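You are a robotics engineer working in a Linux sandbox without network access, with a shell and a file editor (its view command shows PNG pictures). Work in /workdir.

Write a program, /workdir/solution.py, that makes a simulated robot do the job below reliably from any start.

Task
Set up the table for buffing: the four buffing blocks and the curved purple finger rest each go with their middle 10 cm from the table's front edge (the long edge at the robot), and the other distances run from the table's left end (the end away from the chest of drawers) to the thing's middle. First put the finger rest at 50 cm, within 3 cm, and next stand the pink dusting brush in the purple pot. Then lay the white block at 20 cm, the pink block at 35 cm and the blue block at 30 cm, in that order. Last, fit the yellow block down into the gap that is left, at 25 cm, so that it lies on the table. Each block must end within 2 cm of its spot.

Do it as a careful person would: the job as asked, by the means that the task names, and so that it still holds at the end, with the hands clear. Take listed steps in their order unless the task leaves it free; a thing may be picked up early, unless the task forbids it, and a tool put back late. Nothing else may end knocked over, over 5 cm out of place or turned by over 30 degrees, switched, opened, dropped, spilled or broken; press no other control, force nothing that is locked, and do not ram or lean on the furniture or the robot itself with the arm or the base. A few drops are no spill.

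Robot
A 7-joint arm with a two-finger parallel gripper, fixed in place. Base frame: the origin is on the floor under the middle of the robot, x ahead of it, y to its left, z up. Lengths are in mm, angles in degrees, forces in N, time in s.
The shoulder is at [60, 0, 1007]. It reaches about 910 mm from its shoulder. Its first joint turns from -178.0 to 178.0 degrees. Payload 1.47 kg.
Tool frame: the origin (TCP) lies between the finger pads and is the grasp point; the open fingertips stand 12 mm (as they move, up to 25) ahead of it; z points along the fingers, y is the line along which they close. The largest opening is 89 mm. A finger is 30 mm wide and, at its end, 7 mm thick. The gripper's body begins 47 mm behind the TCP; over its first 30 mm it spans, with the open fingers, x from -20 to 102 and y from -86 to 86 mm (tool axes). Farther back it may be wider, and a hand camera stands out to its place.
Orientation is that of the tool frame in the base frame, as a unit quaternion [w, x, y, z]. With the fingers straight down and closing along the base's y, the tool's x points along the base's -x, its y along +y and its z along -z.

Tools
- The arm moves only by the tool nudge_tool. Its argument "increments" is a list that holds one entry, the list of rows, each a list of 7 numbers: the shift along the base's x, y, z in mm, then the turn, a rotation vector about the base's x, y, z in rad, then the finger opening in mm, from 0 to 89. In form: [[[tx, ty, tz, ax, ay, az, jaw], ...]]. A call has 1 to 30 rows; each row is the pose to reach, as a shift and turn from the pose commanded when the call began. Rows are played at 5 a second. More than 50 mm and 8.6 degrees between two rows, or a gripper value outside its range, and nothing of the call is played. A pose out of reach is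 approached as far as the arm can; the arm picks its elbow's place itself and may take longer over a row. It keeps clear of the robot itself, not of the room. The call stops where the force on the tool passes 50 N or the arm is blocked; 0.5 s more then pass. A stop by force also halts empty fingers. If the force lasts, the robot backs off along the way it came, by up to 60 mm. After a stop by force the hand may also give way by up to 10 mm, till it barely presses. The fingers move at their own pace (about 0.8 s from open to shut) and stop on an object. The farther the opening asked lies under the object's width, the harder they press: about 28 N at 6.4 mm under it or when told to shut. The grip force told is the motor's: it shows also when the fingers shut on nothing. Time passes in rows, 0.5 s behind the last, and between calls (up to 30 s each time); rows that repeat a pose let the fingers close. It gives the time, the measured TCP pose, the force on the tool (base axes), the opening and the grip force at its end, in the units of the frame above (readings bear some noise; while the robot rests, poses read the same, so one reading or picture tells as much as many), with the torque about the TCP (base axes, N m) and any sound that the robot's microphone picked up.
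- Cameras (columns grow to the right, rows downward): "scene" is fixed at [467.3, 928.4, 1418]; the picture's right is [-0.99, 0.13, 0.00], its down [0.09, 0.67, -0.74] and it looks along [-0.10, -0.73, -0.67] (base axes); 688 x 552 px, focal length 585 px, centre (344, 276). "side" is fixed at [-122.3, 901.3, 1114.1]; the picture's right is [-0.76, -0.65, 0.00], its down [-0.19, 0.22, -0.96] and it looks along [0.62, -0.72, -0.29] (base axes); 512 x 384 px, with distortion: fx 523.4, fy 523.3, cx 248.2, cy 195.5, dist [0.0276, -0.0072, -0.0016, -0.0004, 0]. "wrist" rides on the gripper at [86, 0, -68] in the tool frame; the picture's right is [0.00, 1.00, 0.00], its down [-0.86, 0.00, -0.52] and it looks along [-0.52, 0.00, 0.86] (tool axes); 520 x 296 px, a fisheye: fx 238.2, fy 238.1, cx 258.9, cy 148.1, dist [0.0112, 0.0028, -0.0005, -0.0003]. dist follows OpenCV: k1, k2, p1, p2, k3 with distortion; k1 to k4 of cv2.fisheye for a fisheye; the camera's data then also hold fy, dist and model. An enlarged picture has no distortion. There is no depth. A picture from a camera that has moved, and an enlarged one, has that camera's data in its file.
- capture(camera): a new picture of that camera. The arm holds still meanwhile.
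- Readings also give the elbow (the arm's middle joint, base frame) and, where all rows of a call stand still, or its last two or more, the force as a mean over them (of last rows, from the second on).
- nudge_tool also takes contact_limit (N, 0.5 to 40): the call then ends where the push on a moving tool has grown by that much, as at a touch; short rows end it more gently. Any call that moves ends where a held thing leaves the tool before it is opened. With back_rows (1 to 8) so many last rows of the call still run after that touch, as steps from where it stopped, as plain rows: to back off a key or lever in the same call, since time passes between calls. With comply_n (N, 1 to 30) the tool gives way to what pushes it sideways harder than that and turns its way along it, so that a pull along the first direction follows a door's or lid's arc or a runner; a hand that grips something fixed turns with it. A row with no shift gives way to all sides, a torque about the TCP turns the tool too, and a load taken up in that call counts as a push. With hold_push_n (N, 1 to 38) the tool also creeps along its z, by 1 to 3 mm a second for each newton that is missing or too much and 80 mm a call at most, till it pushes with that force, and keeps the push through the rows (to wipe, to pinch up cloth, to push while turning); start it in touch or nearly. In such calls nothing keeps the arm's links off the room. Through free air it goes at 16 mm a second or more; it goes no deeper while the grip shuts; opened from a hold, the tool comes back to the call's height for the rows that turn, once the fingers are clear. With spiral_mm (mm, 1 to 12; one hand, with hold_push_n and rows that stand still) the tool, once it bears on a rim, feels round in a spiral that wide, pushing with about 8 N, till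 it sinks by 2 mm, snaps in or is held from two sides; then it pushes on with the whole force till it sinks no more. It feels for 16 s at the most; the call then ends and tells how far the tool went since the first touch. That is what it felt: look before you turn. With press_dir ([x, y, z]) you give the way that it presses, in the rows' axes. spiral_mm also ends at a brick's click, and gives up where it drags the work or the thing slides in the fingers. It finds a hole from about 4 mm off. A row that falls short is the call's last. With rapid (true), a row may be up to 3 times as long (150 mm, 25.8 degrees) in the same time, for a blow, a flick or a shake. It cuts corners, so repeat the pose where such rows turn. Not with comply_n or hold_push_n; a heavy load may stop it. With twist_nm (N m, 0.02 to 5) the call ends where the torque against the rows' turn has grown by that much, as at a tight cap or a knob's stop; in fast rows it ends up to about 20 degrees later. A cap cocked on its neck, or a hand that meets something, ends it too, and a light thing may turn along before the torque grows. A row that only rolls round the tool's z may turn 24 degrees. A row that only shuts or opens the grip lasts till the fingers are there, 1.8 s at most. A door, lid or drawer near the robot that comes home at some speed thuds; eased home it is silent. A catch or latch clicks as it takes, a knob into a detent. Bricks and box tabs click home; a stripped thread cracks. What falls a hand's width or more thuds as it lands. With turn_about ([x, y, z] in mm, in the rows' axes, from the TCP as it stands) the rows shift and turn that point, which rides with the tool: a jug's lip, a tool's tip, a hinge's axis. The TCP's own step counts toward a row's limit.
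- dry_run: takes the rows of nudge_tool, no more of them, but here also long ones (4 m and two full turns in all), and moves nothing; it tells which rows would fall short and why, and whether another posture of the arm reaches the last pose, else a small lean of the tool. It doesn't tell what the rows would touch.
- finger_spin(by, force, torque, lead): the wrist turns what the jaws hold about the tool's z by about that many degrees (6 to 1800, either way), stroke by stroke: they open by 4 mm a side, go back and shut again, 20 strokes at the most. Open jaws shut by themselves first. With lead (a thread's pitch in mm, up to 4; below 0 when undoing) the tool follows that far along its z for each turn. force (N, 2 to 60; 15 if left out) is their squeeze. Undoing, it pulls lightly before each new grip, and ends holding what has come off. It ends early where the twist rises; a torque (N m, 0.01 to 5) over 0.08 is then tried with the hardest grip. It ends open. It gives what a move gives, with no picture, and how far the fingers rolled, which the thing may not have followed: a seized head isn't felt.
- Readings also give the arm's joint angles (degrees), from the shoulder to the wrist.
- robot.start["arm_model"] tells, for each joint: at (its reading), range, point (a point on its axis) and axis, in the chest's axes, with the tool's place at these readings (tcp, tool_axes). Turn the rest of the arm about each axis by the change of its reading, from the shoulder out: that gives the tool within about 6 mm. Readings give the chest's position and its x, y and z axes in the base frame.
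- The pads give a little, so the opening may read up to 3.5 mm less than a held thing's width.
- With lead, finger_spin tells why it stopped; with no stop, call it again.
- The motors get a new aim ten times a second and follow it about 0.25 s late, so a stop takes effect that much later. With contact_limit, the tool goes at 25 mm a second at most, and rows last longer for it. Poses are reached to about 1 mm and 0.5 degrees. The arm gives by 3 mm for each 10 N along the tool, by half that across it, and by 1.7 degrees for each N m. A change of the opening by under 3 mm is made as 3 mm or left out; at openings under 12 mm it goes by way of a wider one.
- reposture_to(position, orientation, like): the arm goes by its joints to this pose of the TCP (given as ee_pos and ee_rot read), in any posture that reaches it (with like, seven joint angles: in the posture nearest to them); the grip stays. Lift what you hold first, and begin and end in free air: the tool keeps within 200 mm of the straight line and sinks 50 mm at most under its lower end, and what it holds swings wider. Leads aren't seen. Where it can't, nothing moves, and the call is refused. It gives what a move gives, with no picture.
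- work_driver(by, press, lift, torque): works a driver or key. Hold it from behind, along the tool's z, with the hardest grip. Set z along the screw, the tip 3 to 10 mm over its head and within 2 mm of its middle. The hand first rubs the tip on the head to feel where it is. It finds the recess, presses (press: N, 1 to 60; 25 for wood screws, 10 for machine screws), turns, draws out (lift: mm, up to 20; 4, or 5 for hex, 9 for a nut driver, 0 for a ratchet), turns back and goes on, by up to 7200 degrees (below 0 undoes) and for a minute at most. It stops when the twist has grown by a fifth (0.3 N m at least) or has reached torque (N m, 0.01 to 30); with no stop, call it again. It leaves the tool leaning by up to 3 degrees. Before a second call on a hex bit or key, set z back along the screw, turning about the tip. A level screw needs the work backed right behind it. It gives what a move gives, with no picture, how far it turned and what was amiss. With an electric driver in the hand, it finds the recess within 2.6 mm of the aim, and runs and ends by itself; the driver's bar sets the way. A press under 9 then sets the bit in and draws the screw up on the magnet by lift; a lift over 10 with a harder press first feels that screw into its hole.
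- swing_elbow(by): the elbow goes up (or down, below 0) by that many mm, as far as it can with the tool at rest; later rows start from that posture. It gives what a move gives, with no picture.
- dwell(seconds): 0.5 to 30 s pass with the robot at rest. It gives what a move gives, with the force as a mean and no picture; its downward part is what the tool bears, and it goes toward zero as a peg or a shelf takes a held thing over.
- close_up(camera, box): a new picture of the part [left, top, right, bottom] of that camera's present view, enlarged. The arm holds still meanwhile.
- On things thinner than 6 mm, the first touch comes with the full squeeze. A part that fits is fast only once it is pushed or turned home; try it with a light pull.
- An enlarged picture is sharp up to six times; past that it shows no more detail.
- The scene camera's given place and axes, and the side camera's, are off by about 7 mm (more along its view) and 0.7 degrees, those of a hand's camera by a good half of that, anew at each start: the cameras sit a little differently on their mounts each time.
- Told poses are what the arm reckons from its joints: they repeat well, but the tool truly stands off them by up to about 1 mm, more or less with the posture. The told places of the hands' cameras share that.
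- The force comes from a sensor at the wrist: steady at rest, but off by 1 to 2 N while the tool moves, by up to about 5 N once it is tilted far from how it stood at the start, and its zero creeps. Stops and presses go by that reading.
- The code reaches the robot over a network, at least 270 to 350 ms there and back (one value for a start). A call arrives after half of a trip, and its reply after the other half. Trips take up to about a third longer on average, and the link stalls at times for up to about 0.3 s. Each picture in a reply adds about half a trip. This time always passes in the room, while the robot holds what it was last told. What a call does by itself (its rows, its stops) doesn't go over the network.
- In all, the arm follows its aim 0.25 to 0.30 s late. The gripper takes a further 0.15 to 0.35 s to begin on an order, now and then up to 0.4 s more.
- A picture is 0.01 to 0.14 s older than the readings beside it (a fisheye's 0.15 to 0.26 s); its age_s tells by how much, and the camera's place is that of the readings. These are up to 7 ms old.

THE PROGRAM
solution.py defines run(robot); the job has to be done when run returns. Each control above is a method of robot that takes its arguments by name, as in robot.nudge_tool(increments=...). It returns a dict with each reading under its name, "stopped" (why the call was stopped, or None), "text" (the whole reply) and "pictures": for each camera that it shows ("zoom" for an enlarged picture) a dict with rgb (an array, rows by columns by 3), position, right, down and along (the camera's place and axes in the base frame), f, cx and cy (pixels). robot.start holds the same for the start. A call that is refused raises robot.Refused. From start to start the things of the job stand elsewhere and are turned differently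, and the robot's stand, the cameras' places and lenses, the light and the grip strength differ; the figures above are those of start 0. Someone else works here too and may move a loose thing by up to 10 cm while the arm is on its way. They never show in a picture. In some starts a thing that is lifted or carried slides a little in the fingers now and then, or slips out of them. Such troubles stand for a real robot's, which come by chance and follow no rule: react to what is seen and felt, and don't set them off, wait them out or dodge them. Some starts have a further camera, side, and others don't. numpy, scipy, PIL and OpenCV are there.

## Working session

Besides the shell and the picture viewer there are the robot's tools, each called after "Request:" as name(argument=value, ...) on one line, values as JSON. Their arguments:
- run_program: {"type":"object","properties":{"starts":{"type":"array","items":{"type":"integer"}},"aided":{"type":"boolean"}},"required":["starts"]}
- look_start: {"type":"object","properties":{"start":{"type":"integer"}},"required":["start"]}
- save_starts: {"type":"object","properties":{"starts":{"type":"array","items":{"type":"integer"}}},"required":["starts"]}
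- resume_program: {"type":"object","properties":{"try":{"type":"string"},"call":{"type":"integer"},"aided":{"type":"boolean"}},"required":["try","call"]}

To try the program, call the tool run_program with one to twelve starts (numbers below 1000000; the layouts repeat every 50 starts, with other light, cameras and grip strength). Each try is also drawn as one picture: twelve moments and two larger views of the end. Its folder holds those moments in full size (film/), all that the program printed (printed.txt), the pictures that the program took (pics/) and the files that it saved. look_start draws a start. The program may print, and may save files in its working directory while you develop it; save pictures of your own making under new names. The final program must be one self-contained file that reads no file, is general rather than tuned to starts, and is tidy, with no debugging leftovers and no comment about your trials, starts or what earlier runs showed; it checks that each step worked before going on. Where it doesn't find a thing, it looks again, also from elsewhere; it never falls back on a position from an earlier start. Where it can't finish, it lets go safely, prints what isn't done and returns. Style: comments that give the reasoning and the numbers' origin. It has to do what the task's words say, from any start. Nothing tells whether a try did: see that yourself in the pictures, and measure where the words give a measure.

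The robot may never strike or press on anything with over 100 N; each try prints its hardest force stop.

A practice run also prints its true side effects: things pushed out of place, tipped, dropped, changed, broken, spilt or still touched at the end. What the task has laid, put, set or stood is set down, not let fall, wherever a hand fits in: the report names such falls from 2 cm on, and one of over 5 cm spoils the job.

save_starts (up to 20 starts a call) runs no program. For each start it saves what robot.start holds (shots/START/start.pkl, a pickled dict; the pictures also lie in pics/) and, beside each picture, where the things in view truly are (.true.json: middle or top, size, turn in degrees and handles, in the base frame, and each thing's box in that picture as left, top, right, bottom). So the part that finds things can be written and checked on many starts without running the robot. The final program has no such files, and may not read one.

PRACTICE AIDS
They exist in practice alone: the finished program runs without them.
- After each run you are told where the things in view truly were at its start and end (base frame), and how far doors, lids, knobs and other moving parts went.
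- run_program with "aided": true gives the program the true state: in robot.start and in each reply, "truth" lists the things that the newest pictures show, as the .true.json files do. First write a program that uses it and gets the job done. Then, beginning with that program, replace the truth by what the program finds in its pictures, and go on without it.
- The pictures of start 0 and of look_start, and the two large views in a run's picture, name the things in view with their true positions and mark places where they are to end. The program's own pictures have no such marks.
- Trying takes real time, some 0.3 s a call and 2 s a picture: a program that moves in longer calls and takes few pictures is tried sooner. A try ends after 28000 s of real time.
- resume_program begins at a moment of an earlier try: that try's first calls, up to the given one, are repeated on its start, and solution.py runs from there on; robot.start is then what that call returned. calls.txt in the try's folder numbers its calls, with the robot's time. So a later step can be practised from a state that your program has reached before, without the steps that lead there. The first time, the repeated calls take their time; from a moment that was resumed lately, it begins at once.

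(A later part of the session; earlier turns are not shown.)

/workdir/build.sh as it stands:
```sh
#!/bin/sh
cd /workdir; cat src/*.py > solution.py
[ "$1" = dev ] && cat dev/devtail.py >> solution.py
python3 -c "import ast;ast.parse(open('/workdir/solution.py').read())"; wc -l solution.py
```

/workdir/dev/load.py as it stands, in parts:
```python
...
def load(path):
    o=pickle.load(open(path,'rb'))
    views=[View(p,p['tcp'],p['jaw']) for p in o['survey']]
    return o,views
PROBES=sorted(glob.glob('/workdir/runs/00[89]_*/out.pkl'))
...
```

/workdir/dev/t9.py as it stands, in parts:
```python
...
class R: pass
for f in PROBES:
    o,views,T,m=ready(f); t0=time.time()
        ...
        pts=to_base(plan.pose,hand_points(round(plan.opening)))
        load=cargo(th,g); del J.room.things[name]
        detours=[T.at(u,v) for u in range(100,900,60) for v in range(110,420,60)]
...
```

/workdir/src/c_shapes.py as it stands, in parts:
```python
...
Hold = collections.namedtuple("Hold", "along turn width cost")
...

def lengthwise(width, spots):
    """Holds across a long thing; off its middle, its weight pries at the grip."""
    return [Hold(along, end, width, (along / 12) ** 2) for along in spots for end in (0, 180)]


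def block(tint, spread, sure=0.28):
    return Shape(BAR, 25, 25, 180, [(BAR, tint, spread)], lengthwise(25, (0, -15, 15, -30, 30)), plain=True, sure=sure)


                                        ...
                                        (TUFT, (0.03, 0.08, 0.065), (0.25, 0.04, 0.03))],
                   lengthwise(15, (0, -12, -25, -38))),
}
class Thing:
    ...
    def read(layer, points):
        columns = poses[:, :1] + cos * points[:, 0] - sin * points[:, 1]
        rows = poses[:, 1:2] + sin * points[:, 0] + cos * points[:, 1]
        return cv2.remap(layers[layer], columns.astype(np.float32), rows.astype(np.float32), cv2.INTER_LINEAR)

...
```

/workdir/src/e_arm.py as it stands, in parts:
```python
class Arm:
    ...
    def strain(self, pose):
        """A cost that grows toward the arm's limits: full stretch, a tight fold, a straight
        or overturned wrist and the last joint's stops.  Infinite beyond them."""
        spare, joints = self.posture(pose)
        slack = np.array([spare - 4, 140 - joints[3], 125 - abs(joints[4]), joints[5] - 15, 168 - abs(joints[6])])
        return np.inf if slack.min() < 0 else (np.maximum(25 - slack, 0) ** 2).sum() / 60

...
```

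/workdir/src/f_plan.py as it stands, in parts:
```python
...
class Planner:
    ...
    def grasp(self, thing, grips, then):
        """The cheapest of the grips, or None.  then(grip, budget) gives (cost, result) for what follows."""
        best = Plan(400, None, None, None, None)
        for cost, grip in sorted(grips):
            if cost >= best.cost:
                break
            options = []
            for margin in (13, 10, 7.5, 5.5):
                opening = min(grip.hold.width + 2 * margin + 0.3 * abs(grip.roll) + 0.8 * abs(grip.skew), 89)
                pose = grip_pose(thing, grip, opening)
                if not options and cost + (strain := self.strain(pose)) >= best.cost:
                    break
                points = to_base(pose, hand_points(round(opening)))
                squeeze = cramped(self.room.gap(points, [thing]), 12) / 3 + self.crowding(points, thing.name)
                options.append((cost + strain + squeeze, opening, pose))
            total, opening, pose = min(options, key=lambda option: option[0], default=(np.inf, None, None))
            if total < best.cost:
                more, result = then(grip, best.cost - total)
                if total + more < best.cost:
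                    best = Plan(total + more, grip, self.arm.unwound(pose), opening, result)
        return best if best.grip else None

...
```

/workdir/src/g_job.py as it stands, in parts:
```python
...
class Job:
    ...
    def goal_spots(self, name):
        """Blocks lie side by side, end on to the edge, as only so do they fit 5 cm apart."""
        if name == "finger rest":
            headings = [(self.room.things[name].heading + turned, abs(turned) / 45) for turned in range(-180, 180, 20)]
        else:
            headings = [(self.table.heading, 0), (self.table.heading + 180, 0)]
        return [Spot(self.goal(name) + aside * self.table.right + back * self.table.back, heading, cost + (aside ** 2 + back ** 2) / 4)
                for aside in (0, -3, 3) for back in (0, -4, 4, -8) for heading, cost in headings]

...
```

```bash
cd /workdir; sed -i 's/load=cargo(th,g)/ld=cargo(th,g)/; s/,load\])/,ld])/' dev/t9.py; time python3 dev/t9.py; wc -l src/*
```

```text
/workdir/runs/008_start27/out.pkl
   finger rest  c  6.2 al   6 tn  90 p 24 r  0 s  0 op 59 gap 45.1 clut 11.6 spare 119 ->[500. 100.] h   5 lift  15 n 34  0.2s 0.8s
   brush        c 42.4 al   0 tn 180 p 24 r  0 s-20 op 57 gap  1.8 clut 24.7 spare  12 ->[380. 130.] h 150 lift  95 n 20  1.6s 0.8s
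   stand c1.2 [ 481. -301.  789.   60.   50.    0.] [-55.  65. 139.] [ 434. -582.  860.    0.  -37.    0.] [47. 48. 86.] 20 946.0
   white block  c 16.8 al   0 tn 180 p 53 r  0 s 20 op 67 gap112.3 clut 33.6 spare  21 ->[200. 100.] h   0 lift  15 n 11  0.2s 0.1s
   pink block   c  1.2 al   0 tn 180 p-12 r  0 s  0 op 51 gap107.4 clut 30.2 spare 197 ->[350. 100.] h   0 lift  15 n 17  0.0s 0.5s
   blue block   c  2.3 al   0 tn   0 p  0 r  0 s  0 op 51 gap 16.5 clut108.0 spare 122 ->[297. 100.] h   0 lift  40 n 10  0.0s 0.4s
   yellow block c 10.6 al   0 tn   0 p  0 r  0 s  0 op 51 gap 54.6 clut108.5 spare  89 ->[250. 100.] h   0 lift  40 n  9  1.5s 0.4s
/workdir/runs/008_start4/out.pkl
   finger rest  c 12.5 al   6 tn -90 p-12 r -6 s  0 op 61 gap 92.0 clut  7.5 spare 147 ->[500. 100.] h -51 lift  27 n 30  0.4s 0.9s
   brush        c 11.5 al   0 tn 180 p 45 r  0 s  0 op 41 gap 33.0 clut 24.7 spare  25 ->[380. 130.] h 150 lift  55 n 23  0.6s 0.9s
   stand c1.2 [351. 431. 789. 150.  50.   0.] [-54.  67. 139.] [586. 356. 860.  90. -37.   0.] [51. 44. 81.] 19 947.0
   white block  c  2.4 al   0 tn   0 p-24 r  0 s  0 op 51 gap 49.2 clut 64.8 spare  39 ->[200. 100.] h   0 lift  15 n 10  0.0s 0.1s
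   pink block   c  1.3 al   0 tn 180 p-12 r  0 s  0 op 51 gap 50.5 clut 47.1 spare 205 ->[350. 100.] h   0 lift  40 n 18  0.0s 0.6s
   blue block   c  2.4 al   0 tn 180 p  0 r  0 s  0 op 51 gap 24.1 clut 35.6 spare 224 ->[300. 100.] h   0 lift  40 n 15  0.0s 0.6s
   yellow block c  1.6 al   0 tn   0 p  0 r  0 s  0 op 51 gap 53.5 clut109.0 spare  94 ->[250. 100.] h   0 lift  40 n  9  0.0s 0.4s
/workdir/runs/009_start11/out.pkl
   finger rest  c  3.1 al   6 tn -90 p-12 r  0 s  0 op 59 gap 55.2 clut 17.5 spare 143 ->[500. 100.] h -14 lift  29 n 23  0.1s 0.7s
   brush        c 77.0 al   0 tn 180 p 24 r 12 s-20 op 61 gap -2.4 clut 20.2 spare   7 ->[380. 130.] h 150 lift  93 n 20  1.4s 0.8s
   stand c1.2 [351. 481. 789. 150.  50.   0.] [-51.  71. 135.] [636. 443. 860.  90. -37.   0.] [45. 47. 93.] 19 947.0
   white block  c  9.5 al   0 tn 180 p 35 r  0 s 10 op 59 gap 52.6 clut 67.3 spare  21 ->[200. 100.] h   0 lift  15 n  8  0.1s 0.1s
   pink block   c  1.2 al   0 tn 180 p-12 r  0 s  0 op 51 gap 91.5 clut 36.5 spare 191 ->[350. 100.] h   0 lift  37 n 16  0.0s 0.6s
   blue block   c  1.6 al   0 tn   0 p  0 r  0 s  0 op 51 gap 57.0 clut 90.7 spare 111 ->[300. 100.] h   0 lift  40 n 13  0.0s 0.5s
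   yellow block c  1.6 al   0 tn   0 p  0 r  0 s  0 op 51 gap 54.2 clut108.5 spare  43 ->[250. 100.] h   0 lift  40 n  8  0.0s 0.4s
/workdir/runs/009_start18/out.pkl
   finger rest  c  5.9 al   6 tn -90 p-24 r  0 s  0 op 59 gap 73.0 clut 12.5 spare 169 ->[500. 100.] h -32 lift  40 n 19  0.2s 0.7s
   brush        c 17.6 al   0 tn   0 p-24 r  0 s  0 op 26 gap  5.8 clut 15.6 spare  36 ->[380. 130.] h 150 lift  56 n 27  1.0s 0.7s
   stand c1.2 [301. 431. 789. 150.  50.   0.] [-51.  69. 142.] [563. 406. 860. 100. -37.   0.] [48. 49. 79.] 19 947.0
   white block  c  5.3 al   0 tn 180 p 45 r  0 s  0 op 51 gap 73.7 clut 64.2 spare  22 ->[200. 100.] h   0 lift  15 n  9  0.0s 0.1s
   pink block   c  5.1 al   0 tn 180 p-24 r  0 s  0 op 51 gap 91.8 clut 74.6 spare 251 ->[350. 100.] h   0 lift  37 n 19  0.0s 0.7s
   blue block   c  2.5 al   0 tn   0 p  0 r  0 s  0 op 51 gap 62.6 clut 95.6 spare 226 ->[300. 100.] h   0 lift  40 n 13  0.0s 0.5s
   yellow block c  1.6 al   0 tn   0 p  0 r  0 s  0 op 51 gap 48.5 clut109.0 spare  90 ->[250. 100.] h   0 lift  36 n  8  0.0s 0.3s
/workdir/runs/009_start2/out.pkl
   finger rest  c 14.8 al   6 tn  90 p 24 r  0 s  0 op 59 gap 93.0 clut  4.7 spare 167 ->[500. 100.] h -81 lift  40 n 21  0.6s 0.8s
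   brush        c  9.7 al   0 tn   0 p-24 r  0 s  0 op 41 gap 25.3 clut 12.0 spare  37 ->[380. 130.] h 150 lift  56 n 23  0.6s 0.8s
   stand c1.2 [301. 431. 789. 150.  50.   0.] [-51.  69. 142.] [551. 369. 860. 100. -37.   0.] [50. 49. 75.] 18 947.0
   white block  c  9.7 al   0 tn 180 p 45 r  0 s 10 op 59 gap119.2 clut 47.5 spare  25 ->[200. 100.] h   0 lift  15 n 10  0.1s 0.1s
   pink block   c  2.4 al   0 tn 180 p-24 r  0 s  0 op 51 gap 89.1 clut 18.8 spare 201 ->[350. 100.] h   0 lift  37 n 17  0.0s 0.6s
   blue block   c  1.6 al   0 tn   0 p  0 r  0 s  0 op 51 gap 15.5 clut 91.2 spare 152 ->[300. 100.] h   0 lift  40 n 11  0.0s 0.4s
   yellow block c  1.6 al   0 tn   0 p  0 r  0 s  0 op 51 gap 52.5 clut105.8 spare 125 ->[250. 100.] h   0 lift  40 n  9  0.0s 0.4s
/workdir/runs/009_start22/out.pkl
   finger rest  c 23.7 al   6 tn -90 p-24 r  0 s  0 op 59 gap 52.7 clut 19.9 spare 264 ->[500. 100.] h -47 lift  40 n 29  2.9s 0.8s
   brush        c  9.6 al   0 tn 180 p  0 r  0 s  0 op 41 gap 51.5 clut  7.5 spare  26 ->[260. 130.] h 120 lift  55 n 21  0.7s 0.9s
   stand c1.4 [309. 459. 789. 120.  50.   0.] [-32.  93. 146.] [538. 278. 860. 100. -37.   0.] [49. 51. 67.] 20 946.0
   white block  c  0.6 al   0 tn   0 p  0 r  0 s  0 op 45 gap  9.5 clut 71.2 spare 116 ->[200. 100.] h   0 lift  15 n  9  0.0s 0.1s
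   pink block   c  4.5 al   0 tn 180 p-24 r  0 s  0 op 51 gap 38.4 clut 24.5 spare 228 ->[350. 100.] h   0 lift  40 n 17  0.0s 0.6s
   blue block   c  6.1 al   0 tn 180 p-12 r  0 s  0 op 51 gap 33.2 clut  4.9 spare 244 ->[300. 100.] h   0 lift  40 n 15  0.1s 0.6s
   yellow block c  2.1 al   0 tn   0 p  0 r  0 s  0 op 51 gap 59.7 clut 97.6 spare 160 ->[250. 100.] h   0 lift  36 n  9  0.0s 0.3s
/workdir/runs/009_start35/out.pkl
   finger rest  c 25.3 al   6 tn  90 p-24 r 12 s  0 op 63 gap 59.0 clut 11.6 spare 253 ->[500. 100.] h 151 lift  14 n 36  2.6s 0.9s
   brush        c  9.2 al   0 tn   0 p-12 r  0 s  0 op 41 gap 47.2 clut 28.4 spare  33 ->[260. 130.] h 150 lift  55 n 21  0.6s 0.8s
   stand c1.2 [301. 501. 789. 150.  50.   0.] [-48.  75. 136.] [539. 317. 860. 100. -37.   0.] [50. 50. 70.] 22 945.0
   white block  c  0.5 al   0 tn   0 p  0 r  0 s  0 op 51 gap101.4 clut 30.5 spare  29 ->[200. 100.] h   0 lift  15 n 10  0.0s 0.1s
   pink block   c  2.5 al   0 tn 180 p-24 r  0 s  0 op 51 gap 97.4 clut 32.9 spare 209 ->[350. 100.] h   0 lift  37 n 18  0.0s 0.7s
   blue block   c 19.7 al   0 tn   0 p  0 r  0 s  0 op 36 gap  2.5 clut104.3 spare 195 ->[300. 100.] h   0 lift  40 n 11  2.1s 0.5s
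   yellow block c  1.6 al   0 tn   0 p  0 r  0 s  0 op 51 gap 59.5 clut110.3 spare 178 ->[250. 100.] h   0 lift  40 n 10  0.0s 0.4s
/workdir/runs/009_start36/out.pkl
   finger rest  c  4.5 al   6 tn  90 p-12 r  0 s  0 op 59 gap 91.7 clut 24.3 spare 178 ->[500. 100.] h 111 lift  15 n 25  0.1s 0.9s
   brush        c 15.2 al -12 tn 180 p 53 r  0 s  0 op 41 gap 53.0 clut  3.0 spare  19 ->[380. 130.] h 120 lift  63 n 21  0.7s 0.9s
   stand c1.4 [359. 489. 789. 120.  50.   0.] [-34.  98. 139.] [556. 414. 860. 100. -37.   0.] [49. 48. 80.] 17 948.0
   white block  c  3.5 al   0 tn 180 p 35 r  0 s  0 op 51 gap 47.7 clut101.5 spare  32 ->[200. 100.] h   0 lift  15 n  8  0.0s 0.1s
   pink block   c  1.2 al   0 tn 180 p-12 r  0 s  0 op 51 gap 91.6 clut 52.7 spare 191 ->[350. 100.] h   0 lift  31 n 20  0.0s 0.7s
   blue block   c 20.3 al   0 tn   0 p-12 r  0 s  0 op 36 gap  2.5 clut100.6 spare 106 ->[300. 100.] h   0 lift  40 n 11  2.2s 0.5s
   yellow block c  1.6 al   0 tn   0 p  0 r  0 s  0 op 51 gap 46.5 clut103.0 spare  55 ->[250. 100.] h   0 lift  40 n 10  0.0s 0.4s
/workdir/runs/009_start7/out.pkl
   finger rest  c 11.4 al   6 tn  90 p 12 r  0 s  0 op 59 gap 88.5 clut 22.5 spare 195 ->[500. 100.] h  12 lift  40 n 20  0.3s 0.7s
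   brush        c 12.8 al   0 tn 180 p 35 r  0 s  0 op 41 gap  7.4 clut 27.8 spare  30 ->[320. 130.] h 150 lift  55 n 21  0.7s 0.9s
   stand c0.9 [301. 541. 789. 150.  50.   0.] [-46.  79. 133.] [566. 414. 860. 100. -37.   0.] [48. 49. 80.] 18 947.0
   white block  c  3.5 al   0 tn 180 p 35 r  0 s  0 op 51 gap 35.3 clut 82.6 spare  33 ->[200. 100.] h   0 lift  15 n  8  0.0s 0.1s
   pink block   c  1.9 al   0 tn 180 p-12 r  0 s  0 op 51 gap 92.2 clut 34.4 spare 223 ->[350. 100.] h   0 lift  40 n 17  0.0s 0.6s
   blue block   c  1.6 al   0 tn   0 p  0 r  0 s  0 op 51 gap 53.3 clut107.4 spare 190 ->[300. 100.] h   0 lift  40 n 11  0.0s 0.5s
   yellow block c  1.6 al   0 tn   0 p  0 r  0 s  0 op 51 gap 59.5 clut 94.2 spare  52 ->[250. 100.] h   0 lift  40 n  9  0.0s 0.4s
/workdir/runs/009_start77/out.pkl
   finger rest  c  6.5 al   6 tn  90 p 24 r  0 s  0 op 59 gap 44.6 clut  4.9 spare 116 ->[500. 100.] h   3 lift  40 n 18  0.2s 0.8s
   brush        c 41.4 al   0 tn 180 p 24 r  0 s-20 op 57 gap  1.8 clut 27.8 spare  14 ->[380. 130.] h 150 lift  95 n 20  1.8s 0.9s
   stand c1.2 [ 481. -301.  789.   60.   50.    0.] [-55.  65. 139.] [ 434. -581.  860.    0.  -37.    0.] [47. 48. 86.] 20 946.0
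   white block  c 16.7 al   0 tn 180 p 53 r  0 s 20 op 67 gap109.2 clut 31.0 spare  22 ->[200. 100.] h   0 lift  15 n 11  0.2s 0.1s
   pink block   c  1.2 al   0 tn 180 p-12 r  0 s  0 op 51 gap106.4 clut 32.4 spare 198 ->[350. 100.] h   0 lift  15 n 17  0.0s 0.5s
   blue block   c  2.3 al   0 tn   0 p  0 r  0 s  0 op 51 gap 15.5 clut105.9 spare 123 ->[297. 100.] h   0 lift  40 n 10  0.1s 0.5s
   yellow block c 10.6 al   0 tn   0 p  0 r  0 s  0 op 51 gap 52.6 clut104.9 spare  90 ->[250. 100.] h   0 lift  40 n  9  1.8s 0.4s
   97 src/a_head.py
  151 src/b_view.py
  182 src/c_shapes.py
   77 src/c_table.py
   94 src/d_relief.py
   96 src/e_arm.py
  120 src/f_plan.py
  357 src/g_job.py
 1174 total
real	2m28.915s
user	2m28.196s
sys	0m6.626s
```

```bash
cd /workdir; python3 - <<'E'
def sub(p,a,b):
    s=open(p).read(); assert a in s,(p,a); open(p,'w').write(s.replace(a,b))
sub('src/e_arm.py','140 - joints[3]','170 - joints[3]')
sub('src/c_shapes.py','''def lengthwise(width, spots):
    """Holds across a long thing; off its middle, its weight pries at the grip."""
    return [Hold(along, end, width, (along / 12) ** 2) for along in spots for end in (0, 180)]''','''def lengthwise(width, spots, cost):
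    """Holds across a long thing; off its middle, its weight pries at the grip, at this cost at the last spot."""
    return [Hold(along, end, width, cost * (along / spots[-1]) ** 2) for along in spots for end in (0, 180)]''')
sub('src/c_shapes.py','lengthwise(25, (0, -15, 15, -30, 30))','lengthwise(25, (0, -18, 18, -33, 33), 7)')
sub('src/c_shapes.py','lengthwise(15, (0, -12, -25, -38))','lengthwise(15, (10, 0, -12, -25, -37, -47), 6)')
sub('src/f_plan.py','(13, 10, 7.5, 5.5)','(13, 10, 7.5, 5.5, 4.5)')
sub('src/g_job.py','(aside ** 2 + back ** 2) / 4','aside ** 2 / 2 + back ** 2 / 5')
sub('dev/t9.py','for f in PROBES:','for f in [p for p in PROBES if any("start%s/"%a in p for a in sys.argv[1:])]:')
E
python3 dev/t9.py 11 27 35 22; ./build.sh dev
```

```text
/workdir/runs/008_start27/out.pkl
   finger rest  c  4.0 al   6 tn -90 p-12 r  0 s  0 op 59 gap 49.8 clut  2.5 spare 135 ->[500. 100.] h   5 lift  15 n 25  0.1s 0.8s
   brush        c 41.3 al  10 tn   0 p-24 r -6 s-10 op 51 gap  2.3 clut 29.3 spare  11 ->[380. 130.] h 150 lift  56 n 23  3.0s 0.9s
   stand c1.2 [ 481. -301.  789.   60.   50.    0.] [-55.  65. 139.] [ 434. -582.  860.    0.  -37.    0.] [47. 48. 86.] 20 946.0
   white block  c 16.8 al   0 tn 180 p 53 r  0 s 20 op 67 gap112.3 clut 33.6 spare  21 ->[200. 100.] h   0 lift  15 n 11  0.2s 0.1s
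   pink block   c  0.4 al   0 tn 180 p  0 r  0 s  0 op 51 gap107.8 clut 47.7 spare 248 ->[350. 100.] h   0 lift  15 n 17  0.0s 0.5s
   blue block   c  3.1 al   0 tn   0 p  0 r  0 s  0 op 51 gap 16.5 clut108.0 spare 122 ->[300. 100.] h   0 lift  40 n 10  0.1s 0.5s
   yellow block c  3.1 al   0 tn   0 p  0 r  0 s  0 op 51 gap 54.6 clut108.5 spare  89 ->[250. 100.] h   0 lift  40 n  9  0.1s 0.4s
/workdir/runs/009_start11/out.pkl
   finger rest  c  1.5 al   6 tn -90 p  0 r  0 s  0 op 59 gap 59.3 clut 17.5 spare 177 ->[500. 100.] h -14 lift  15 n 22  0.0s 0.7s
   brush        c 77.0 al   0 tn 180 p 24 r 12 s-20 op 61 gap -2.4 clut 20.2 spare   7 ->[380. 130.] h 150 lift  93 n 20  2.2s 0.8s
   stand c1.2 [351. 481. 789. 150.  50.   0.] [-51.  71. 135.] [636. 443. 860.  90. -37.   0.] [45. 47. 93.] 19 947.0
   white block  c  9.5 al   0 tn 180 p 35 r  0 s 10 op 59 gap 52.6 clut 67.3 spare  21 ->[200. 100.] h   0 lift  15 n  8  0.1s 0.1s
   pink block   c  0.3 al   0 tn 180 p  0 r  0 s  0 op 51 gap 92.5 clut 58.1 spare 239 ->[350. 100.] h   0 lift  37 n 16  0.0s 0.6s
   blue block   c  1.6 al   0 tn   0 p  0 r  0 s  0 op 51 gap 57.0 clut 90.7 spare 111 ->[300. 100.] h   0 lift  40 n 13  0.0s 0.5s
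   yellow block c  1.6 al   0 tn   0 p  0 r  0 s  0 op 51 gap 54.2 clut108.5 spare  43 ->[250. 100.] h   0 lift  40 n  8  0.0s 0.4s
/workdir/runs/009_start22/out.pkl
   finger rest  c  8.4 al   6 tn -90 p-12 r  0 s  0 op 59 gap 52.1 clut 11.6 spare 253 ->[500. 100.] h -67 lift  15 n 26  0.3s 0.8s
   brush        c  8.1 al -12 tn   0 p  0 r  0 s  0 op 41 gap 41.8 clut 22.5 spare  33 ->[320. 130.] h-180 lift  55 n 21  1.1s 0.9s
   stand c1.2 [298. 380. 789. 180.  50.   0.] [-83.  48. 143.] [537. 278. 860.  90. -37.   0.] [55. 43. 72.] 23 945.0
   white block  c  0.6 al   0 tn   0 p  0 r  0 s  0 op 45 gap  9.5 clut 71.2 spare 116 ->[200. 100.] h   0 lift  15 n  9  0.0s 0.1s
   pink block   c  1.2 al   0 tn 180 p-12 r  0 s  0 op 51 gap 39.1 clut 36.5 spare 283 ->[350. 100.] h   0 lift  40 n 17  0.0s 0.7s
   blue block   c  2.9 al   0 tn 180 p-12 r  0 s  0 op 51 gap 33.2 clut  4.9 spare 244 ->[300. 100.] h   0 lift  40 n 15  0.0s 0.7s
   yellow block c  1.6 al   0 tn   0 p  0 r  0 s  0 op 51 gap 59.7 clut 97.6 spare 160 ->[250. 100.] h   0 lift  36 n  9  0.0s 0.4s
/workdir/runs/009_start35/out.pkl
   finger rest  c  7.7 al   6 tn  90 p  0 r  0 s  0 op 59 gap 55.7 clut  2.5 spare 221 ->[500. 100.] h  -9 lift  39 n 25  0.1s 0.8s
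   brush        c  8.0 al   0 tn   0 p-12 r  0 s  0 op 41 gap 47.2 clut 28.4 spare  33 ->[380. 130.] h -60 lift  55 n 38  1.1s 1.0s
   stand c1.3 [331. 351. 789. 300.  50.   0.] [  72.   54. -144.] [538. 317. 860.  90. -37.   0.] [55. 41. 75.] 39 941.0
   white block  c  0.5 al   0 tn   0 p  0 r  0 s  0 op 51 gap101.4 clut 30.5 spare  29 ->[200. 100.] h   0 lift  15 n 10  0.0s 0.1s
   pink block   c  1.2 al   0 tn 180 p-12 r  0 s  0 op 51 gap103.1 clut 41.7 spare 263 ->[350. 100.] h   0 lift  37 n 18  0.0s 0.7s
   blue block   c 16.9 al   0 tn   0 p  0 r  0 s  0 op 34 gap  3.5 clut104.3 spare 195 ->[300. 100.] h   0 lift  40 n 11  1.9s 0.5s
   yellow block c  1.6 al   0 tn   0 p  0 r  0 s  0 op 51 gap 59.5 clut110.3 spare 178 ->[250. 100.] h   0 lift  40 n 10  0.0s 0.4s
1232 solution.py
```

Request:
run_program(starts=[0], aided=true)

```text
start 0: the program ran to its end; ended at 299 s after 133 calls; force stops 0; side effects: none; picture: runs/010_start0/film.png
truly, at the start (base frame, mm): glitter finger rest middle [523.0, 116.0, 771.0], turned -114.0 degrees; table front strip top [325.0, 50.0, 760.0], turned -90.0 degrees; dusting brush middle [662.0, 452.0, 770.0], turned 83.0 degrees; brush pot middle [541.0, 375.0, 800.0], turned 161.0 degrees; buffing block middle [404.0, 608.0, 772.0], turned 0.0 degrees; buffing block middle [414.0, 156.0, 772.0], turned 0.0 degrees; buffing block middle [433.0, 315.0, 772.0], turned 0.0 degrees; buffing block middle [405.0, 490.0, 772.0], turned 0.0 degrees
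truly, at the end (base frame, mm): glitter finger rest middle [292.0, 298.0, 771.0], turned -113.0 degrees; table front strip top [325.0, 50.0, 760.0], turned -90.0 degrees; dusting brush middle [535.0, 391.0, 823.0], turned 110.0 degrees; brush pot middle [541.0, 375.0, 800.0], turned 161.0 degrees; buffing block middle [289.0, 597.0, 772.0], turned 0.0 degrees; buffing block middle [290.0, 447.0, 772.0], turned 0.0 degrees; buffing block middle [290.0, 497.0, 772.0], turned 0.0 degrees; buffing block middle [290.0, 547.0, 772.0], turned 0.0 degrees; drill switch middle [565.0, 582.0, 794.0], slid to -0.0 (shut 0.0, open 8.0); cordless nail drill middle [565.0, 570.0, 783.0], turned -90.0 degrees; sanding bit middle [565.0, 491.0, 783.0], turned to 0.0 degrees (shut 0.0, open 360.0); left table drawer middle [396.0, 450.0, 662.0], slid to 0.0 (shut 0.0, open 300.0); drill cradle middle [565.0, 570.0, 771.0], turned -90.0 degrees; soak bowl middle [530.0, 725.0, 782.0], turned -90.0 degrees; lilac powder lid middle [575.0, 275.0, 788.0], turned -75.0 degrees; lilac powder jar middle [575.0, 275.0, 775.0], turned -75.0 degrees
truly, parts that move: left table drawer slides from 0 (shut) to 300 (open) mm: 0 at the start, 0 to 0 on the way, 0 at the end; sanding bit turns from 0 (shut) to 360 (open) degrees: 0 at the start, 0 to 0 on the way, 0 at the end; drill switch slides from 0 (shut) to 8 (open) mm: -0 at the start, -0 to -0 on the way, -0 at the end; dust collector switch turns from -12 (shut) to 12 (open) degrees: -12 at the start, -12 to -12 on the way, -12 at the end; collector fan turns from 0 (shut) to 360 (open) degrees: -0 at the start, -0 to -0 on the way, -0 at the end
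pink block: the pink block is no longer where it was seen
clock 298.9 cpu 32
```

View /workdir/runs/010_start0/film.png

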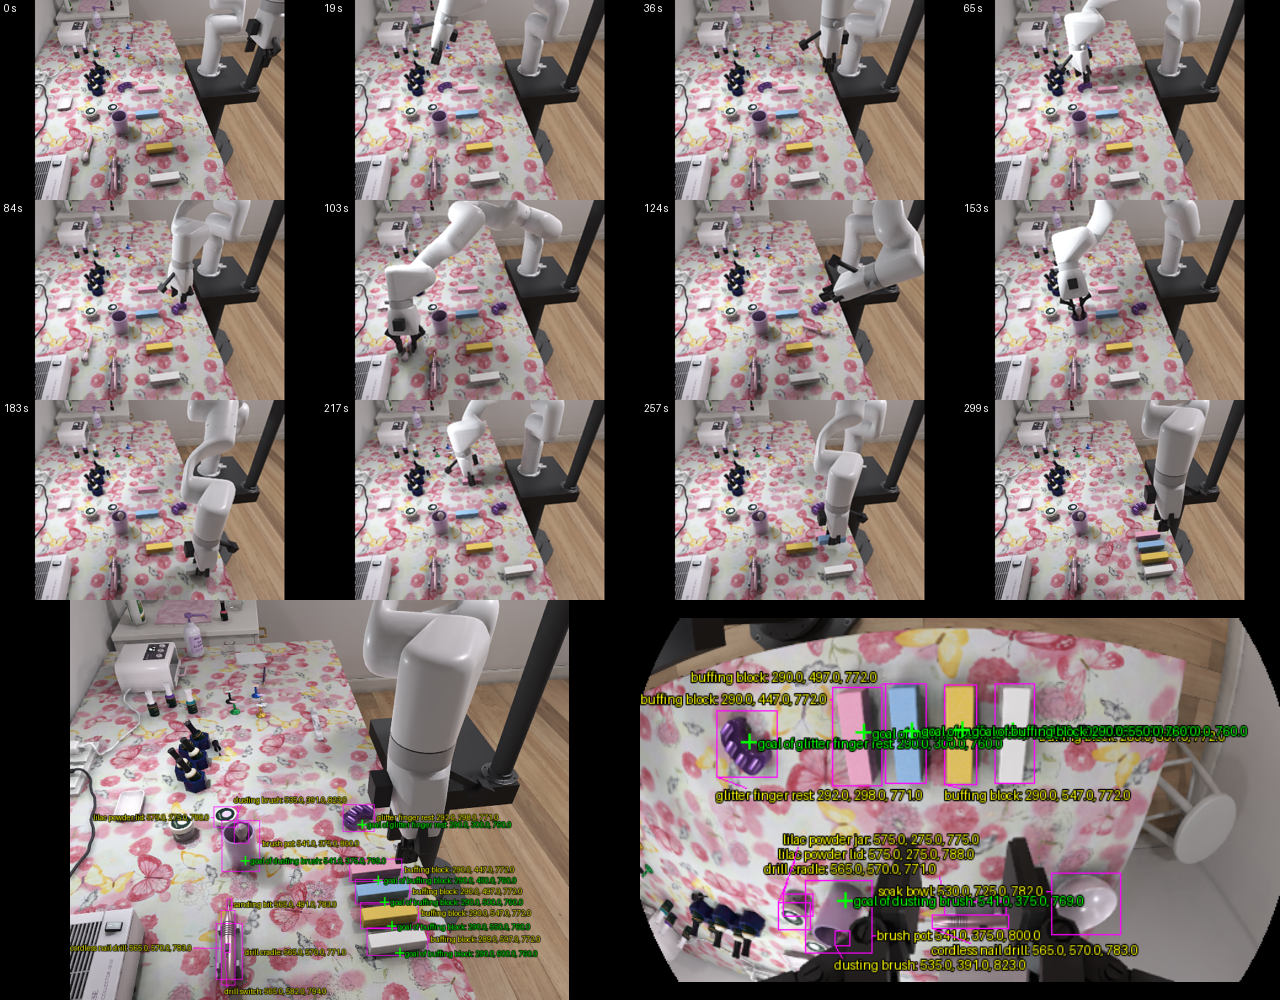

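```bash
cd /workdir; cut -c1-210 runs/010_start0/log.txt | sed -n 1,150p
```

```text
1 reposture_to {} rows  2.8 [271.8, 309.4, 1022.5] w 88.7 F [0.1, -0.3, 0.5] j [55, -20, 1, 128, 0, 72, -101] elb 1300 
3 reposture_to {} rows  6.5 [244.8, 608.7, 1021.7] w 88.7 F [0.1, 0.1, 0.4] j [74, 36, -2, 59, 2, 86, -118] elb 1215 
5 reposture_to {} rows  11.1 [247.0, 686.4, 972.3] w 88.7 F [0.1, -0.3, 0.2] j [78, 32, -1, 80, -14, 46, 34] elb 1227 
7 reposture_to {} rows  13.7 [506.5, 608.9, 981.5] w 88.7 F [0.3, -0.4, 0.0] j [58, 46, 0, 54, -17, 60, 44] elb 1171 
9 reposture_to {} rows  16.9 [536.9, 398.8, 995.0] w 88.7 F [0.1, -0.2, 0.4] j [45, 17, -1, 96, -19, 52, 54] elb 1272 
11 reposture_to {} rows  19.1 [537.4, 177.9, 985.0] w 88.7 F [0.1, -0.1, 0.1] j [22, -6, 1, 128, -13, 38, 32] elb 1304 
13 reposture_to {} rows  22.6 [538.8, -62.2, 994.7] w 88.7 F [0.4, -0.3, 0.0] j [-9, -12, -1, 132, 11, 40, -27] elb 1305 
15 reposture_to {} rows  25.8 [382.7, 0.0, 1005.3] w 88.7 F [0.0, -0.2, 0.3] j [-3, -29, 0, 138, 5, 73, -110] elb 1289 
17 reposture_to {} rows  30.9 [343.8, 397.5, 1016.8] w 88.7 F [0.2, -0.3, 0.2] j [54, -5, 7, 118, -20, 59, 70] elb 1304 
19 reposture_to {} rows  33.7 [271.9, 296.8, 996.3] w 88.7 F [0.1, 0.1, 0.4] j [55, -22, 0, 134, 0, 68, 54] elb 1299 
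20 nudge_tool {} rows 3 36.0 [272.0, 297.0, 996.3] w 30.1 F [0.0, -0.1, 0.5] j [55, -21, -1, 133, 0, 68, 54] elb 1299 
21 nudge_tool {} rows 8 38.4 [271.4, 297.2, 825.6] w 30.1 F [0.2, -0.2, 0.4] j [53, -6, 1, 149, 0, 36, 55] elb 1304 
22 nudge_tool {'contact_limit': 3.0} rows 20 42.4 [271.2, 297.1, 785.0] w 30.1 F [0.0, -0.9, 1.3] j [53, 2, 2, 151, 0, 28, 55] elb 1299 stopped in row 16: the force on the tool changed by as much as was asked; 
23 nudge_tool {} rows 9 45.1 [272.0, 297.3, 995.7] w 30.1 F [0.2, -0.3, 0.4] j [51, -21, 3, 133, 1, 68, 53] elb 1299 
    survey table [190.2 796.  760. ] 0.20 mount [-0.33 -0.88 -1.69 -0.25  0.08 -0.03] ()
          None
          finger rest uv[684 332] h-59 s0.63 err[ 1.8 -2.6] -0.8
          pot uv[424 350] h-88 s0.91 err[ 1.1 -1.8] -0.2
          white block uv[190 215] h0 s0.86 err[ 1.4 -1.5] 0.2
          pink block uv[642 223] h-1 s0.66 err[ 1.7 -1.1] -0.4
          blue block uv[483 243] h-0 s0.70 err[ 1.4 -1.3] -0.1
          yellow block uv[308 215] h-0 s0.53 err[ 1.6 -1.2] -0.1
          brush uv[347 472] h82 s0.62 err[ 1.4 -1.1] -0.8 (15.5s)
24 reposture_to {} rows  59.9 [527.5, 109.5, 969.8] w 30.1 F [0.2, -0.4, 0.4] j [21, 1, -5, 116, -7, 62, -12] elb 1299 
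    look ('finger rest',)
          True
          finger rest uv[684 332] h-57 s0.92 err[ 1.6 -2.5] 1.5
          pink block uv[642 224] h-1 s0.83 err[ 2.  -1.3] -0.4
          blue block uv[484 243] h-0 s0.82 err[ 1.7 -2.7] -0.1 (0.4s)
26 nudge_tool {} rows 12 64.6 [527.1, 109.3, 833.6] w 59.2 F [0.0, -0.2, 0.1] j [13, 13, 0, 125, 0, 42, -20] elb 1281 
    look ('finger rest',)
          True
          finger rest uv[685 330] h-59 s0.95 err[-0.  -4.1] -0.8 (0.1s)
28 nudge_tool {} rows 3 66.7 [526.4, 106.2, 825.2] w 59.2 F [0.2, -0.3, 0.3] j [13, 14, 0, 126, 0, 41, -19] elb 1280 
29 nudge_tool {'contact_limit': 3.0} rows 11 69.8 [526.2, 106.9, 788.2] w 59.2 F [0.2, 0.2, 0.5] j [13, 18, 0, 126, 0, 36, -19] elb 1269 
30 nudge_tool {} rows 3 71.9 [526.3, 106.9, 788.5] w 33.7 F [0.2, 0.1, 0.4] j [13, 18, 0, 126, 0, 36, -18] elb 1269 
    pick finger rest cost 5.2 Grip(hold=Hold(along=6, turn=-90, width=33, cost=0), pitch=0, roll=0, skew=0) open 59 pose [526. 107. 788. 211.   0.   0.] width 33.7 (0.7s)
    route len 18 top 68 lift 40 (0.8s)
31 nudge_tool {} rows 21 77.7 [294.8, 291.4, 802.9] w 33.7 F [0.1, -0.5, 0.1] j [33, 0, 18, 148, 0, 32, 20] elb 1300 
    look ()
          False (0.0s)
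33 nudge_tool {'contact_limit': 3.0} rows 9 80.5 [294.6, 291.1, 788.4] w 33.7 F [-0.5, -0.3, 1.4] j [33, 2, 18, 149, -1, 29, 21] elb 1298 stopped in row 7: the force on the tool changed by as much as was asked;
34 nudge_tool {} rows 3 82.4 [294.6, 291.2, 788.4] w 45.5 F [-0.3, -0.1, 0.7] j [33, 2, 18, 149, -1, 29, 21] elb 1298 
35 nudge_tool {} rows 4 84.0 [294.7, 291.3, 843.4] w 45.5 F [0.3, -0.3, 0.4] j [33, -7, 18, 147, 3, 40, 18] elb 1304 
    look ('finger rest',)
          True
          finger rest uv[501 101] h-55 s0.92 err[ 0.8 -2.8] 2.0 (0.1s)
37 nudge_tool {} rows 12 88.9 [294.3, 290.9, 970.4] w 45.5 F [0.1, 0.0, 0.6] j [34, -19, 16, 135, 6, 64, 15] elb 1300 
38 reposture_to {} rows  92.0 [622.9, 416.9, 969.7] w 45.5 F [-0.3, -0.2, 0.4] j [32, 35, 0, 73, 22, 58, 120] elb 1215 
    look ('brush',)
          True
          yellow block uv[308 215] h-0 s0.58 err[ 1.1 -1. ] -0.1
          brush uv[339 472] h82 s0.74 err[1.6 6.4] -1.0 (0.7s)
40 nudge_tool {} rows 13 97.1 [662.5, 454.1, 835.5] w 40.9 F [0.0, -0.3, 0.1] j [32, 56, 0, 60, 23, 50, 118] elb 1126 
    look ('brush',)
          True
          brush uv[338 471] h83 s0.59 err[0.6 7.2] 0.0 (0.5s)
42 nudge_tool {} rows 3 99.5 [662.4, 454.6, 827.5] w 40.9 F [0.0, 0.0, 0.6] j [32, 57, 1, 60, 23, 50, 117] elb 1123 
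43 nudge_tool {'contact_limit': 3.0} rows 11 102.6 [661.9, 455.6, 791.0] w 40.9 F [-0.3, -0.2, 0.6] j [32, 60, 2, 60, 24, 46, 115] elb 1107 
44 nudge_tool {} rows 3 104.7 [662.1, 455.4, 791.1] w 14.0 F [-0.4, -0.3, 0.3] j [32, 61, 2, 59, 24, 47, 115] elb 1105 
    pick brush cost 6.9 Grip(hold=Hold(along=0, turn=0, width=15, cost=0.0), pitch=-24, roll=0, skew=0) open 41 pose [662. 455. 791.  83. -24.   0.] width 14.0 (1.8s)
    route len 23 top 86 lift 55 (0.9s)
45 nudge_tool {} rows 25 111.4 [325.1, 414.6, 805.3] w 14.0 F [0.1, -0.1, 0.2] j [31, 22, 19, 119, 23, 46, 63] elb 1259 
    look ()
          False (0.0s)
47 nudge_tool {'contact_limit': 3.0} rows 8 114.2 [325.5, 414.6, 790.1] w 14.0 F [-0.2, -0.5, 0.8] j [31, 24, 19, 119, 23, 45, 62] elb 1253 stopped in row 7: the force on the tool changed by as much as was aske
48 nudge_tool {} rows 3 116.1 [325.5, 414.6, 790.1] w 25.9 F [-0.2, -0.1, 0.3] j [31, 24, 19, 119, 23, 45, 62] elb 1253 
49 nudge_tool {} rows 4 117.8 [325.0, 414.4, 845.4] w 25.9 F [0.1, -0.6, 0.1] j [31, 18, 19, 118, 22, 52, 64] elb 1271 
    look ('brush',)
          True
          yellow block uv[310 214] h0 s0.52 err[ 0.7 -3. ] 0.2
          finger rest uv[501  98] h-55 s0.70 err[-2.5 -2.9] 2.3
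          brush uv[379 127] h148 s0.59 err[-9.5  4.8] -0.3 (0.7s)
51 nudge_tool {} rows 11 122.0 [325.0, 415.0, 969.9] w 25.9 F [-0.3, 0.0, 0.4] j [29, 8, 19, 109, 22, 70, 69] elb 1290 
52 reposture_to {} rows  124.4 [299.8, 429.0, 970.1] w 25.9 F [0.8, -0.2, -0.1] j [80, 16, 1, 105, -45, 86, 127] elb 1273 
    look ('brush',)
          True
          pot uv[424 352] h-89 s0.85 err[ 2.7 -1.6] -0.4
          pink block uv[640 223] h-1 s0.60 err[1.4 0.4] -0.4
          blue block uv[483 242] h-0 s0.72 err[ 1. -1.] -0.1
          finger rest uv[502 101] h-60 s0.68 err[ 0.7 -3.3] -2.8
          brush uv[385 138] h148 s0.54 err[ 1.3 -1.6] -0.6 (1.0s)
54 nudge_tool {} rows 12 129.5 [309.6, 423.0, 834.2] w 40.9 F [0.7, -0.1, 0.0] j [78, 28, 0, 110, -49, 72, 139] elb 1241 
    look ('brush',)
          True
          white block uv[192 213] h0 s0.71 err[-0.  -2.8] 0.2
          blue block uv[483 241] h-0 s0.86 err[ 0.2 -0.9] -0.1
          yellow block uv[309 214] h-0 s0.56 err[-0.2 -1.9] 0.1
          finger rest uv[502 101] h-58 s0.72 err[ 0.5 -4. ] -0.7
          brush uv[385 137] h149 s0.55 err[ 0.2 -1.2] -0.1 (1.2s)
56 nudge_tool {} rows 3 132.6 [309.3, 423.2, 825.8] w 40.9 F [0.7, 0.0, -0.2] j [78, 29, 0, 110, -50, 72, 140] elb 1238 
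57 nudge_tool {'contact_limit': 3.0} rows 11 135.6 [309.6, 423.5, 789.2] w 40.9 F [0.6, -0.2, -0.2] j [78, 33, 0, 110, -51, 68, 143] elb 1224 
58 nudge_tool {} rows 3 137.7 [309.6, 423.6, 789.2] w 14.4 F [0.8, -0.1, -0.1] j [78, 33, 0, 110, -51, 68, 143] elb 1224 
    pick brush cost 1.2 Grip(hold=Hold(along=15, turn=0, width=15, cost=0), pitch=50, roll=0, skew=0) open 41 pose [309. 423. 789. 149.  50.   0.] width 14.4 (2.3s)
    route len 18 top 187 lift 87 (0.7s)
59 nudge_tool {} rows 22 143.6 [545.8, 363.6, 947.7] w 14.4 F [-0.1, -0.4, 0.0] j [20, 21, 8, 101, 41, 54, 83] elb 1263 
    look ('pot',)
          True
          pot uv[422 349] h-89 s1.03 err[-0.8  0.1] -0.4 (0.1s)
61 nudge_tool {} rows 3 145.6 [541.8, 365.3, 947.4] w 14.4 F [-0.1, -0.3, 0.2] j [20, 20, 8, 102, 41, 54, 83] elb 1264 
63 nudge_tool {'contact_limit': 3.0} rows 29 152.8 [541.6, 364.8, 860.2] w 14.4 F [-0.2, -0.3, -0.1] j [20, 28, 9, 105, 46, 46, 75] elb 1242 
65 nudge_tool {} rows 3 155.2 [541.9, 365.0, 859.6] w 29.5 F [-0.2, -0.1, 0.4] j [20, 28, 9, 105, 46, 46, 75] elb 1242 
67 nudge_tool {} rows 7 157.9 [547.2, 335.6, 899.7] w 30.1 F [-0.3, -0.2, -0.1] j [17, 23, 8, 105, 44, 52, 76] elb 1257 
69 nudge_tool {} rows 8 160.9 [547.4, 336.2, 970.4] w 30.1 F [0.1, -0.1, -0.1] j [17, 18, 7, 101, 40, 59, 83] elb 1270 
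70 reposture_to {} rows  162.9 [539.9, 375.5, 969.7] w 30.1 F [0.2, -0.2, 0.1] j [38, 21, 2, 91, -8, 60, 44] elb 1261 
72 reposture_to {} rows  167.7 [388.8, 579.3, 970.6] w 30.1 F [0.4, -0.6, -0.1] j [58, 43, 4, 54, -3, 82, -118] elb 1184 
    look ('white block',)
          True
          white block uv[190 214] h-0 s1.32 err[ 1.  -1.1] -0.1
          blue block uv[482 242] h-0 s0.54 err[1.2 0.2] 0.2
          yellow block uv[307 213] h-1 s0.54 err[-0.8 -0.5] -0.8 (0.5s)
74 nudge_tool {} rows 12 172.3 [405.6, 607.0, 833.1] w 50.8 F [0.1, -0.5, 0.1] j [58, 57, 5, 53, -4, 70, -118] elb 1122 
    look ('white block',)
          True
          white block uv[189 214] h-0 s1.14 err[ 1.1 -0. ] -0.2
          yellow block uv[306 214] h-1 s0.59 err[-0.   0.2] -0.6 (0.3s)
76 nudge_tool {} rows 3 174.5 [404.8, 607.4, 825.2] w 50.8 F [0.5, 0.0, 0.3] j [59, 57, 2, 54, -2, 69, -118] elb 1122 
77 nudge_tool {'contact_limit': 3.0} rows 11 177.6 [405.2, 608.3, 788.9] w 50.8 F [0.4, -0.2, 0.2] j [59, 60, 2, 54, -2, 66, -118] elb 1107 
78 nudge_tool {} rows 3 180.1 [405.3, 608.2, 788.9] w 24.8 F [0.4, -0.2, 0.3] j [59, 60, 2, 54, -2, 66, -118] elb 1107 
    pick white block cost 1.5 Grip(hold=Hold(along=0, turn=0, width=25, cost=0.0), pitch=0, roll=0, skew=0) open 51 pose [405. 608. 789. 360.   0.   0.] width 24.8 (0.9s)
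    route len 8 top 44 lift 15 (0.1s)
79 nudge_tool {} rows 10 183.0 [290.1, 596.2, 803.5] w 24.8 F [0.2, -0.1, 0.2] j [67, 43, 3, 82, -2, 55, -110] elb 1185 
    look ()
          False (0.0s)
81 nudge_tool {'contact_limit': 3.0} rows 9 185.8 [290.4, 597.0, 788.8] w 24.8 F [0.4, -0.1, 0.6] j [67, 45, 3, 82, -3, 53, -110] elb 1178 stopped in row 8: the force on the tool changed by as much as was asked
82 nudge_tool {} rows 3 187.9 [290.4, 597.0, 788.7] w 36.7 F [0.4, -0.3, 0.1] j [67, 45, 3, 82, -3, 53, -110] elb 1178 
83 nudge_tool {} rows 4 189.6 [290.6, 596.6, 844.2] w 36.7 F [0.4, -0.1, 0.5] j [66, 40, 4, 80, -3, 60, -110] elb 1197 
    look ('white block',)
          True
          white block uv[199 100] h-0 s1.09 err[1.6 0.6] -0.2 (0.4s)
85 nudge_tool {} rows 11 193.5 [290.7, 596.4, 969.4] w 36.7 F [0.2, -0.1, -0.1] j [65, 36, 6, 67, -3, 78, -110] elb 1215 
86 reposture_to {} rows  197.1 [417.9, 156.3, 970.0] w 36.7 F [0.5, 0.1, 0.2] j [27, -6, -6, 122, 4, 76, 20] elb 1304 
    look ('pink block',)
          True
          pink block uv[642 222] h-0 s1.04 err[ 0.9 -1.1] -0.2
          blue block uv[485 243] h-0 s0.92 err[ 1.4 -2.7] -0.1
          yellow block uv[311 218] h0 s0.45 err[ 3.8 -4.4] 0.2
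          finger rest uv[500 100] h-60 s0.71 err[-0.2 -1.8] -2.5 (0.5s)
88 nudge_tool {} rows 12 201.7 [416.8, 154.5, 836.1] w 50.8 F [0.6, -0.4, 0.2] j [27, 4, -6, 134, 6, 53, 18] elb 1295 
    look ('pink block',)
          False (0.1s)
90 nudge_tool {} rows 12 205.6 [417.3, 154.7, 970.1] w 50.8 F [0.1, -0.2, 0.3] j [26, -6, -5, 122, 4, 76, 20] elb 1304 
    recover RECOVERED (0.0s)
91 reposture_to {} rows  206.8 [417.3, 154.7, 970.0] w 50.8 F [0.2, -0.3, 0.3] j [26, -6, -5, 122, 4, 76, 20] elb 1304 
    look ('pink block',)
          True
          pink block uv[703 196] h0 s0.92 err[ 0.9 -0.7] -0.4
          blue block uv[485 242] h-0 s0.89 err[ 1.3 -3.3] -0.1
          yellow block uv[312 217] h-1 s0.43 err[ 3.2 -4.8] -0.6
          finger rest uv[499  99] h-57 s0.70 err[-0.7 -0.7] 0.5 (0.5s)
```

```bash
cd /workdir; cat > dev/show.py <<'E'
import sys,pickle,cv2,numpy as np,glob
run=glob.glob('/workdir/runs/'+sys.argv[1]+'*')[0] if not sys.argv[1].startswith('/') else sys.argv[1]
start,log=pickle.load(open(run+'/rec.pkl','rb'))
ims=[]
for k in sys.argv[2:]:
    p=list(log[int(k)-1][2]['pictures'].values())[0]; im=np.ascontiguousarray(p['rgb'][...,::-1]); cv2.putText(im,k,(5,20),0,.6,(0,255,0),2); ims.append(im)
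cols=2 if len(ims)<7 else 3
while len(ims)%cols: ims.append(ims[0]*0)
S=np.vstack([np.hstack(ims[i:i+cols]) for i in range(0,len(ims),cols)])
if cols==2: S=cv2.resize(S,None,fx=1.3,fy=1.3,interpolation=cv2.INTER_CUBIC)
cv2.imwrite('/workdir/v/a.png',S)
E
python3 dev/show.py 010_start0 62 64 66 68 71 89; python3 - <<'E'
import pickle
s,l=pickle.load(open('/workdir/runs/010_start0/rec.pkl','rb'))
for k in (57,60,62,64,66,68,71):
    for t in l[k-1][2].get('truth',[]):
        if 'brush' in t['name']: print(k,{a:b for a,b in t.items() if a not in('box','size')})
print(l[32][2]['text'])
E
```

```text
57 {'name': 'dusting brush', 'centre': [328.0, 413.0, 770.0], 'yaw': 149.0, 'tilt': 18, 'foot_top_z': [751.0, 788.0]}
57 {'name': 'brush pot', 'centre': [541.0, 375.0, 800.0], 'yaw': 161.0, 'tilt': 0, 'foot_top_z': [760.0, 840.0]}
60 {'name': 'dusting brush', 'centre': [543.0, 382.0, 925.0], 'yaw': 140.0, 'tilt': 90, 'foot_top_z': [868.0, 982.0]}
60 {'name': 'brush pot', 'centre': [541.0, 375.0, 800.0], 'yaw': 161.0, 'tilt': 0, 'foot_top_z': [760.0, 840.0]}
62 {'name': 'dusting brush', 'centre': [539.0, 384.0, 925.0], 'yaw': 138.0, 'tilt': 90, 'foot_top_z': [868.0, 982.0]}
62 {'name': 'brush pot', 'centre': [541.0, 375.0, 800.0], 'yaw': 161.0, 'tilt': 0, 'foot_top_z': [760.0, 840.0]}
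64 {'name': 'dusting brush', 'centre': [539.0, 383.0, 838.0], 'yaw': 86.0, 'tilt': 90, 'foot_top_z': [781.0, 895.0]}
64 {'name': 'brush pot', 'centre': [541.0, 375.0, 800.0], 'yaw': 161.0, 'tilt': 0, 'foot_top_z': [760.0, 840.0]}
66 {'name': 'dusting brush', 'centre': [535.0, 391.0, 823.0], 'yaw': 110.0, 'tilt': 81, 'foot_top_z': [764.0, 882.0]}
66 {'name': 'brush pot', 'centre': [541.0, 375.0, 800.0], 'yaw': 161.0, 'tilt': 0, 'foot_top_z': [760.0, 840.0]}
68 {'name': 'dusting brush', 'centre': [535.0, 391.0, 823.0], 'yaw': 110.0, 'tilt': 81, 'foot_top_z': [764.0, 882.0]}
68 {'name': 'brush pot', 'centre': [541.0, 375.0, 800.0], 'yaw': 161.0, 'tilt': 0, 'foot_top_z': [760.0, 840.0]}
68 {'name': 'dip base brush cap', 'centre': [660.0, 133.0, 809.0], 'yaw': -49.0, 'tilt': 24, 'foot_top_z': [772.0, 846.0]}
71 {'name': 'dusting brush', 'centre': [535.0, 391.0, 823.0], 'yaw': 110.0, 'tilt': 81, 'foot_top_z': [764.0, 882.0]}
71 {'name': 'brush pot', 'centre': [541.0, 375.0, 800.0], 'yaw': 161.0, 'tilt': 0, 'foot_top_z': [760.0, 840.0]}
clock: 80.5
ee_pos: [294.6, 291.1, 788.4]
ee_rot: [-0.001, 0.963, 0.268, 0.001]
ft_force: [-0.5, -0.3, 1.4]
wrist_torque: [0.03, -0.07, 0.0]
gripper_width: 33.7
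grasp_force: 27.7
joint angles: [33.2, 2.4, 17.7, 148.8, -1.4, 28.8, 21.0]
elbow: [104.0, 48.1, 1298.2]
joints allow a turn about the tool's z of: [150.0, -190.0]
chest position: [0.1, 0.0, 1007.1]
chest axes: [[1.0, 0.0, 0.0], [0.0, 1.0, 0.0], [0.0, 0.0, 1.0]]
stopped in row 7: the force on the tool changed by as much as was asked; the commanded pose now lies on the row's line, as far along as the tool got
```

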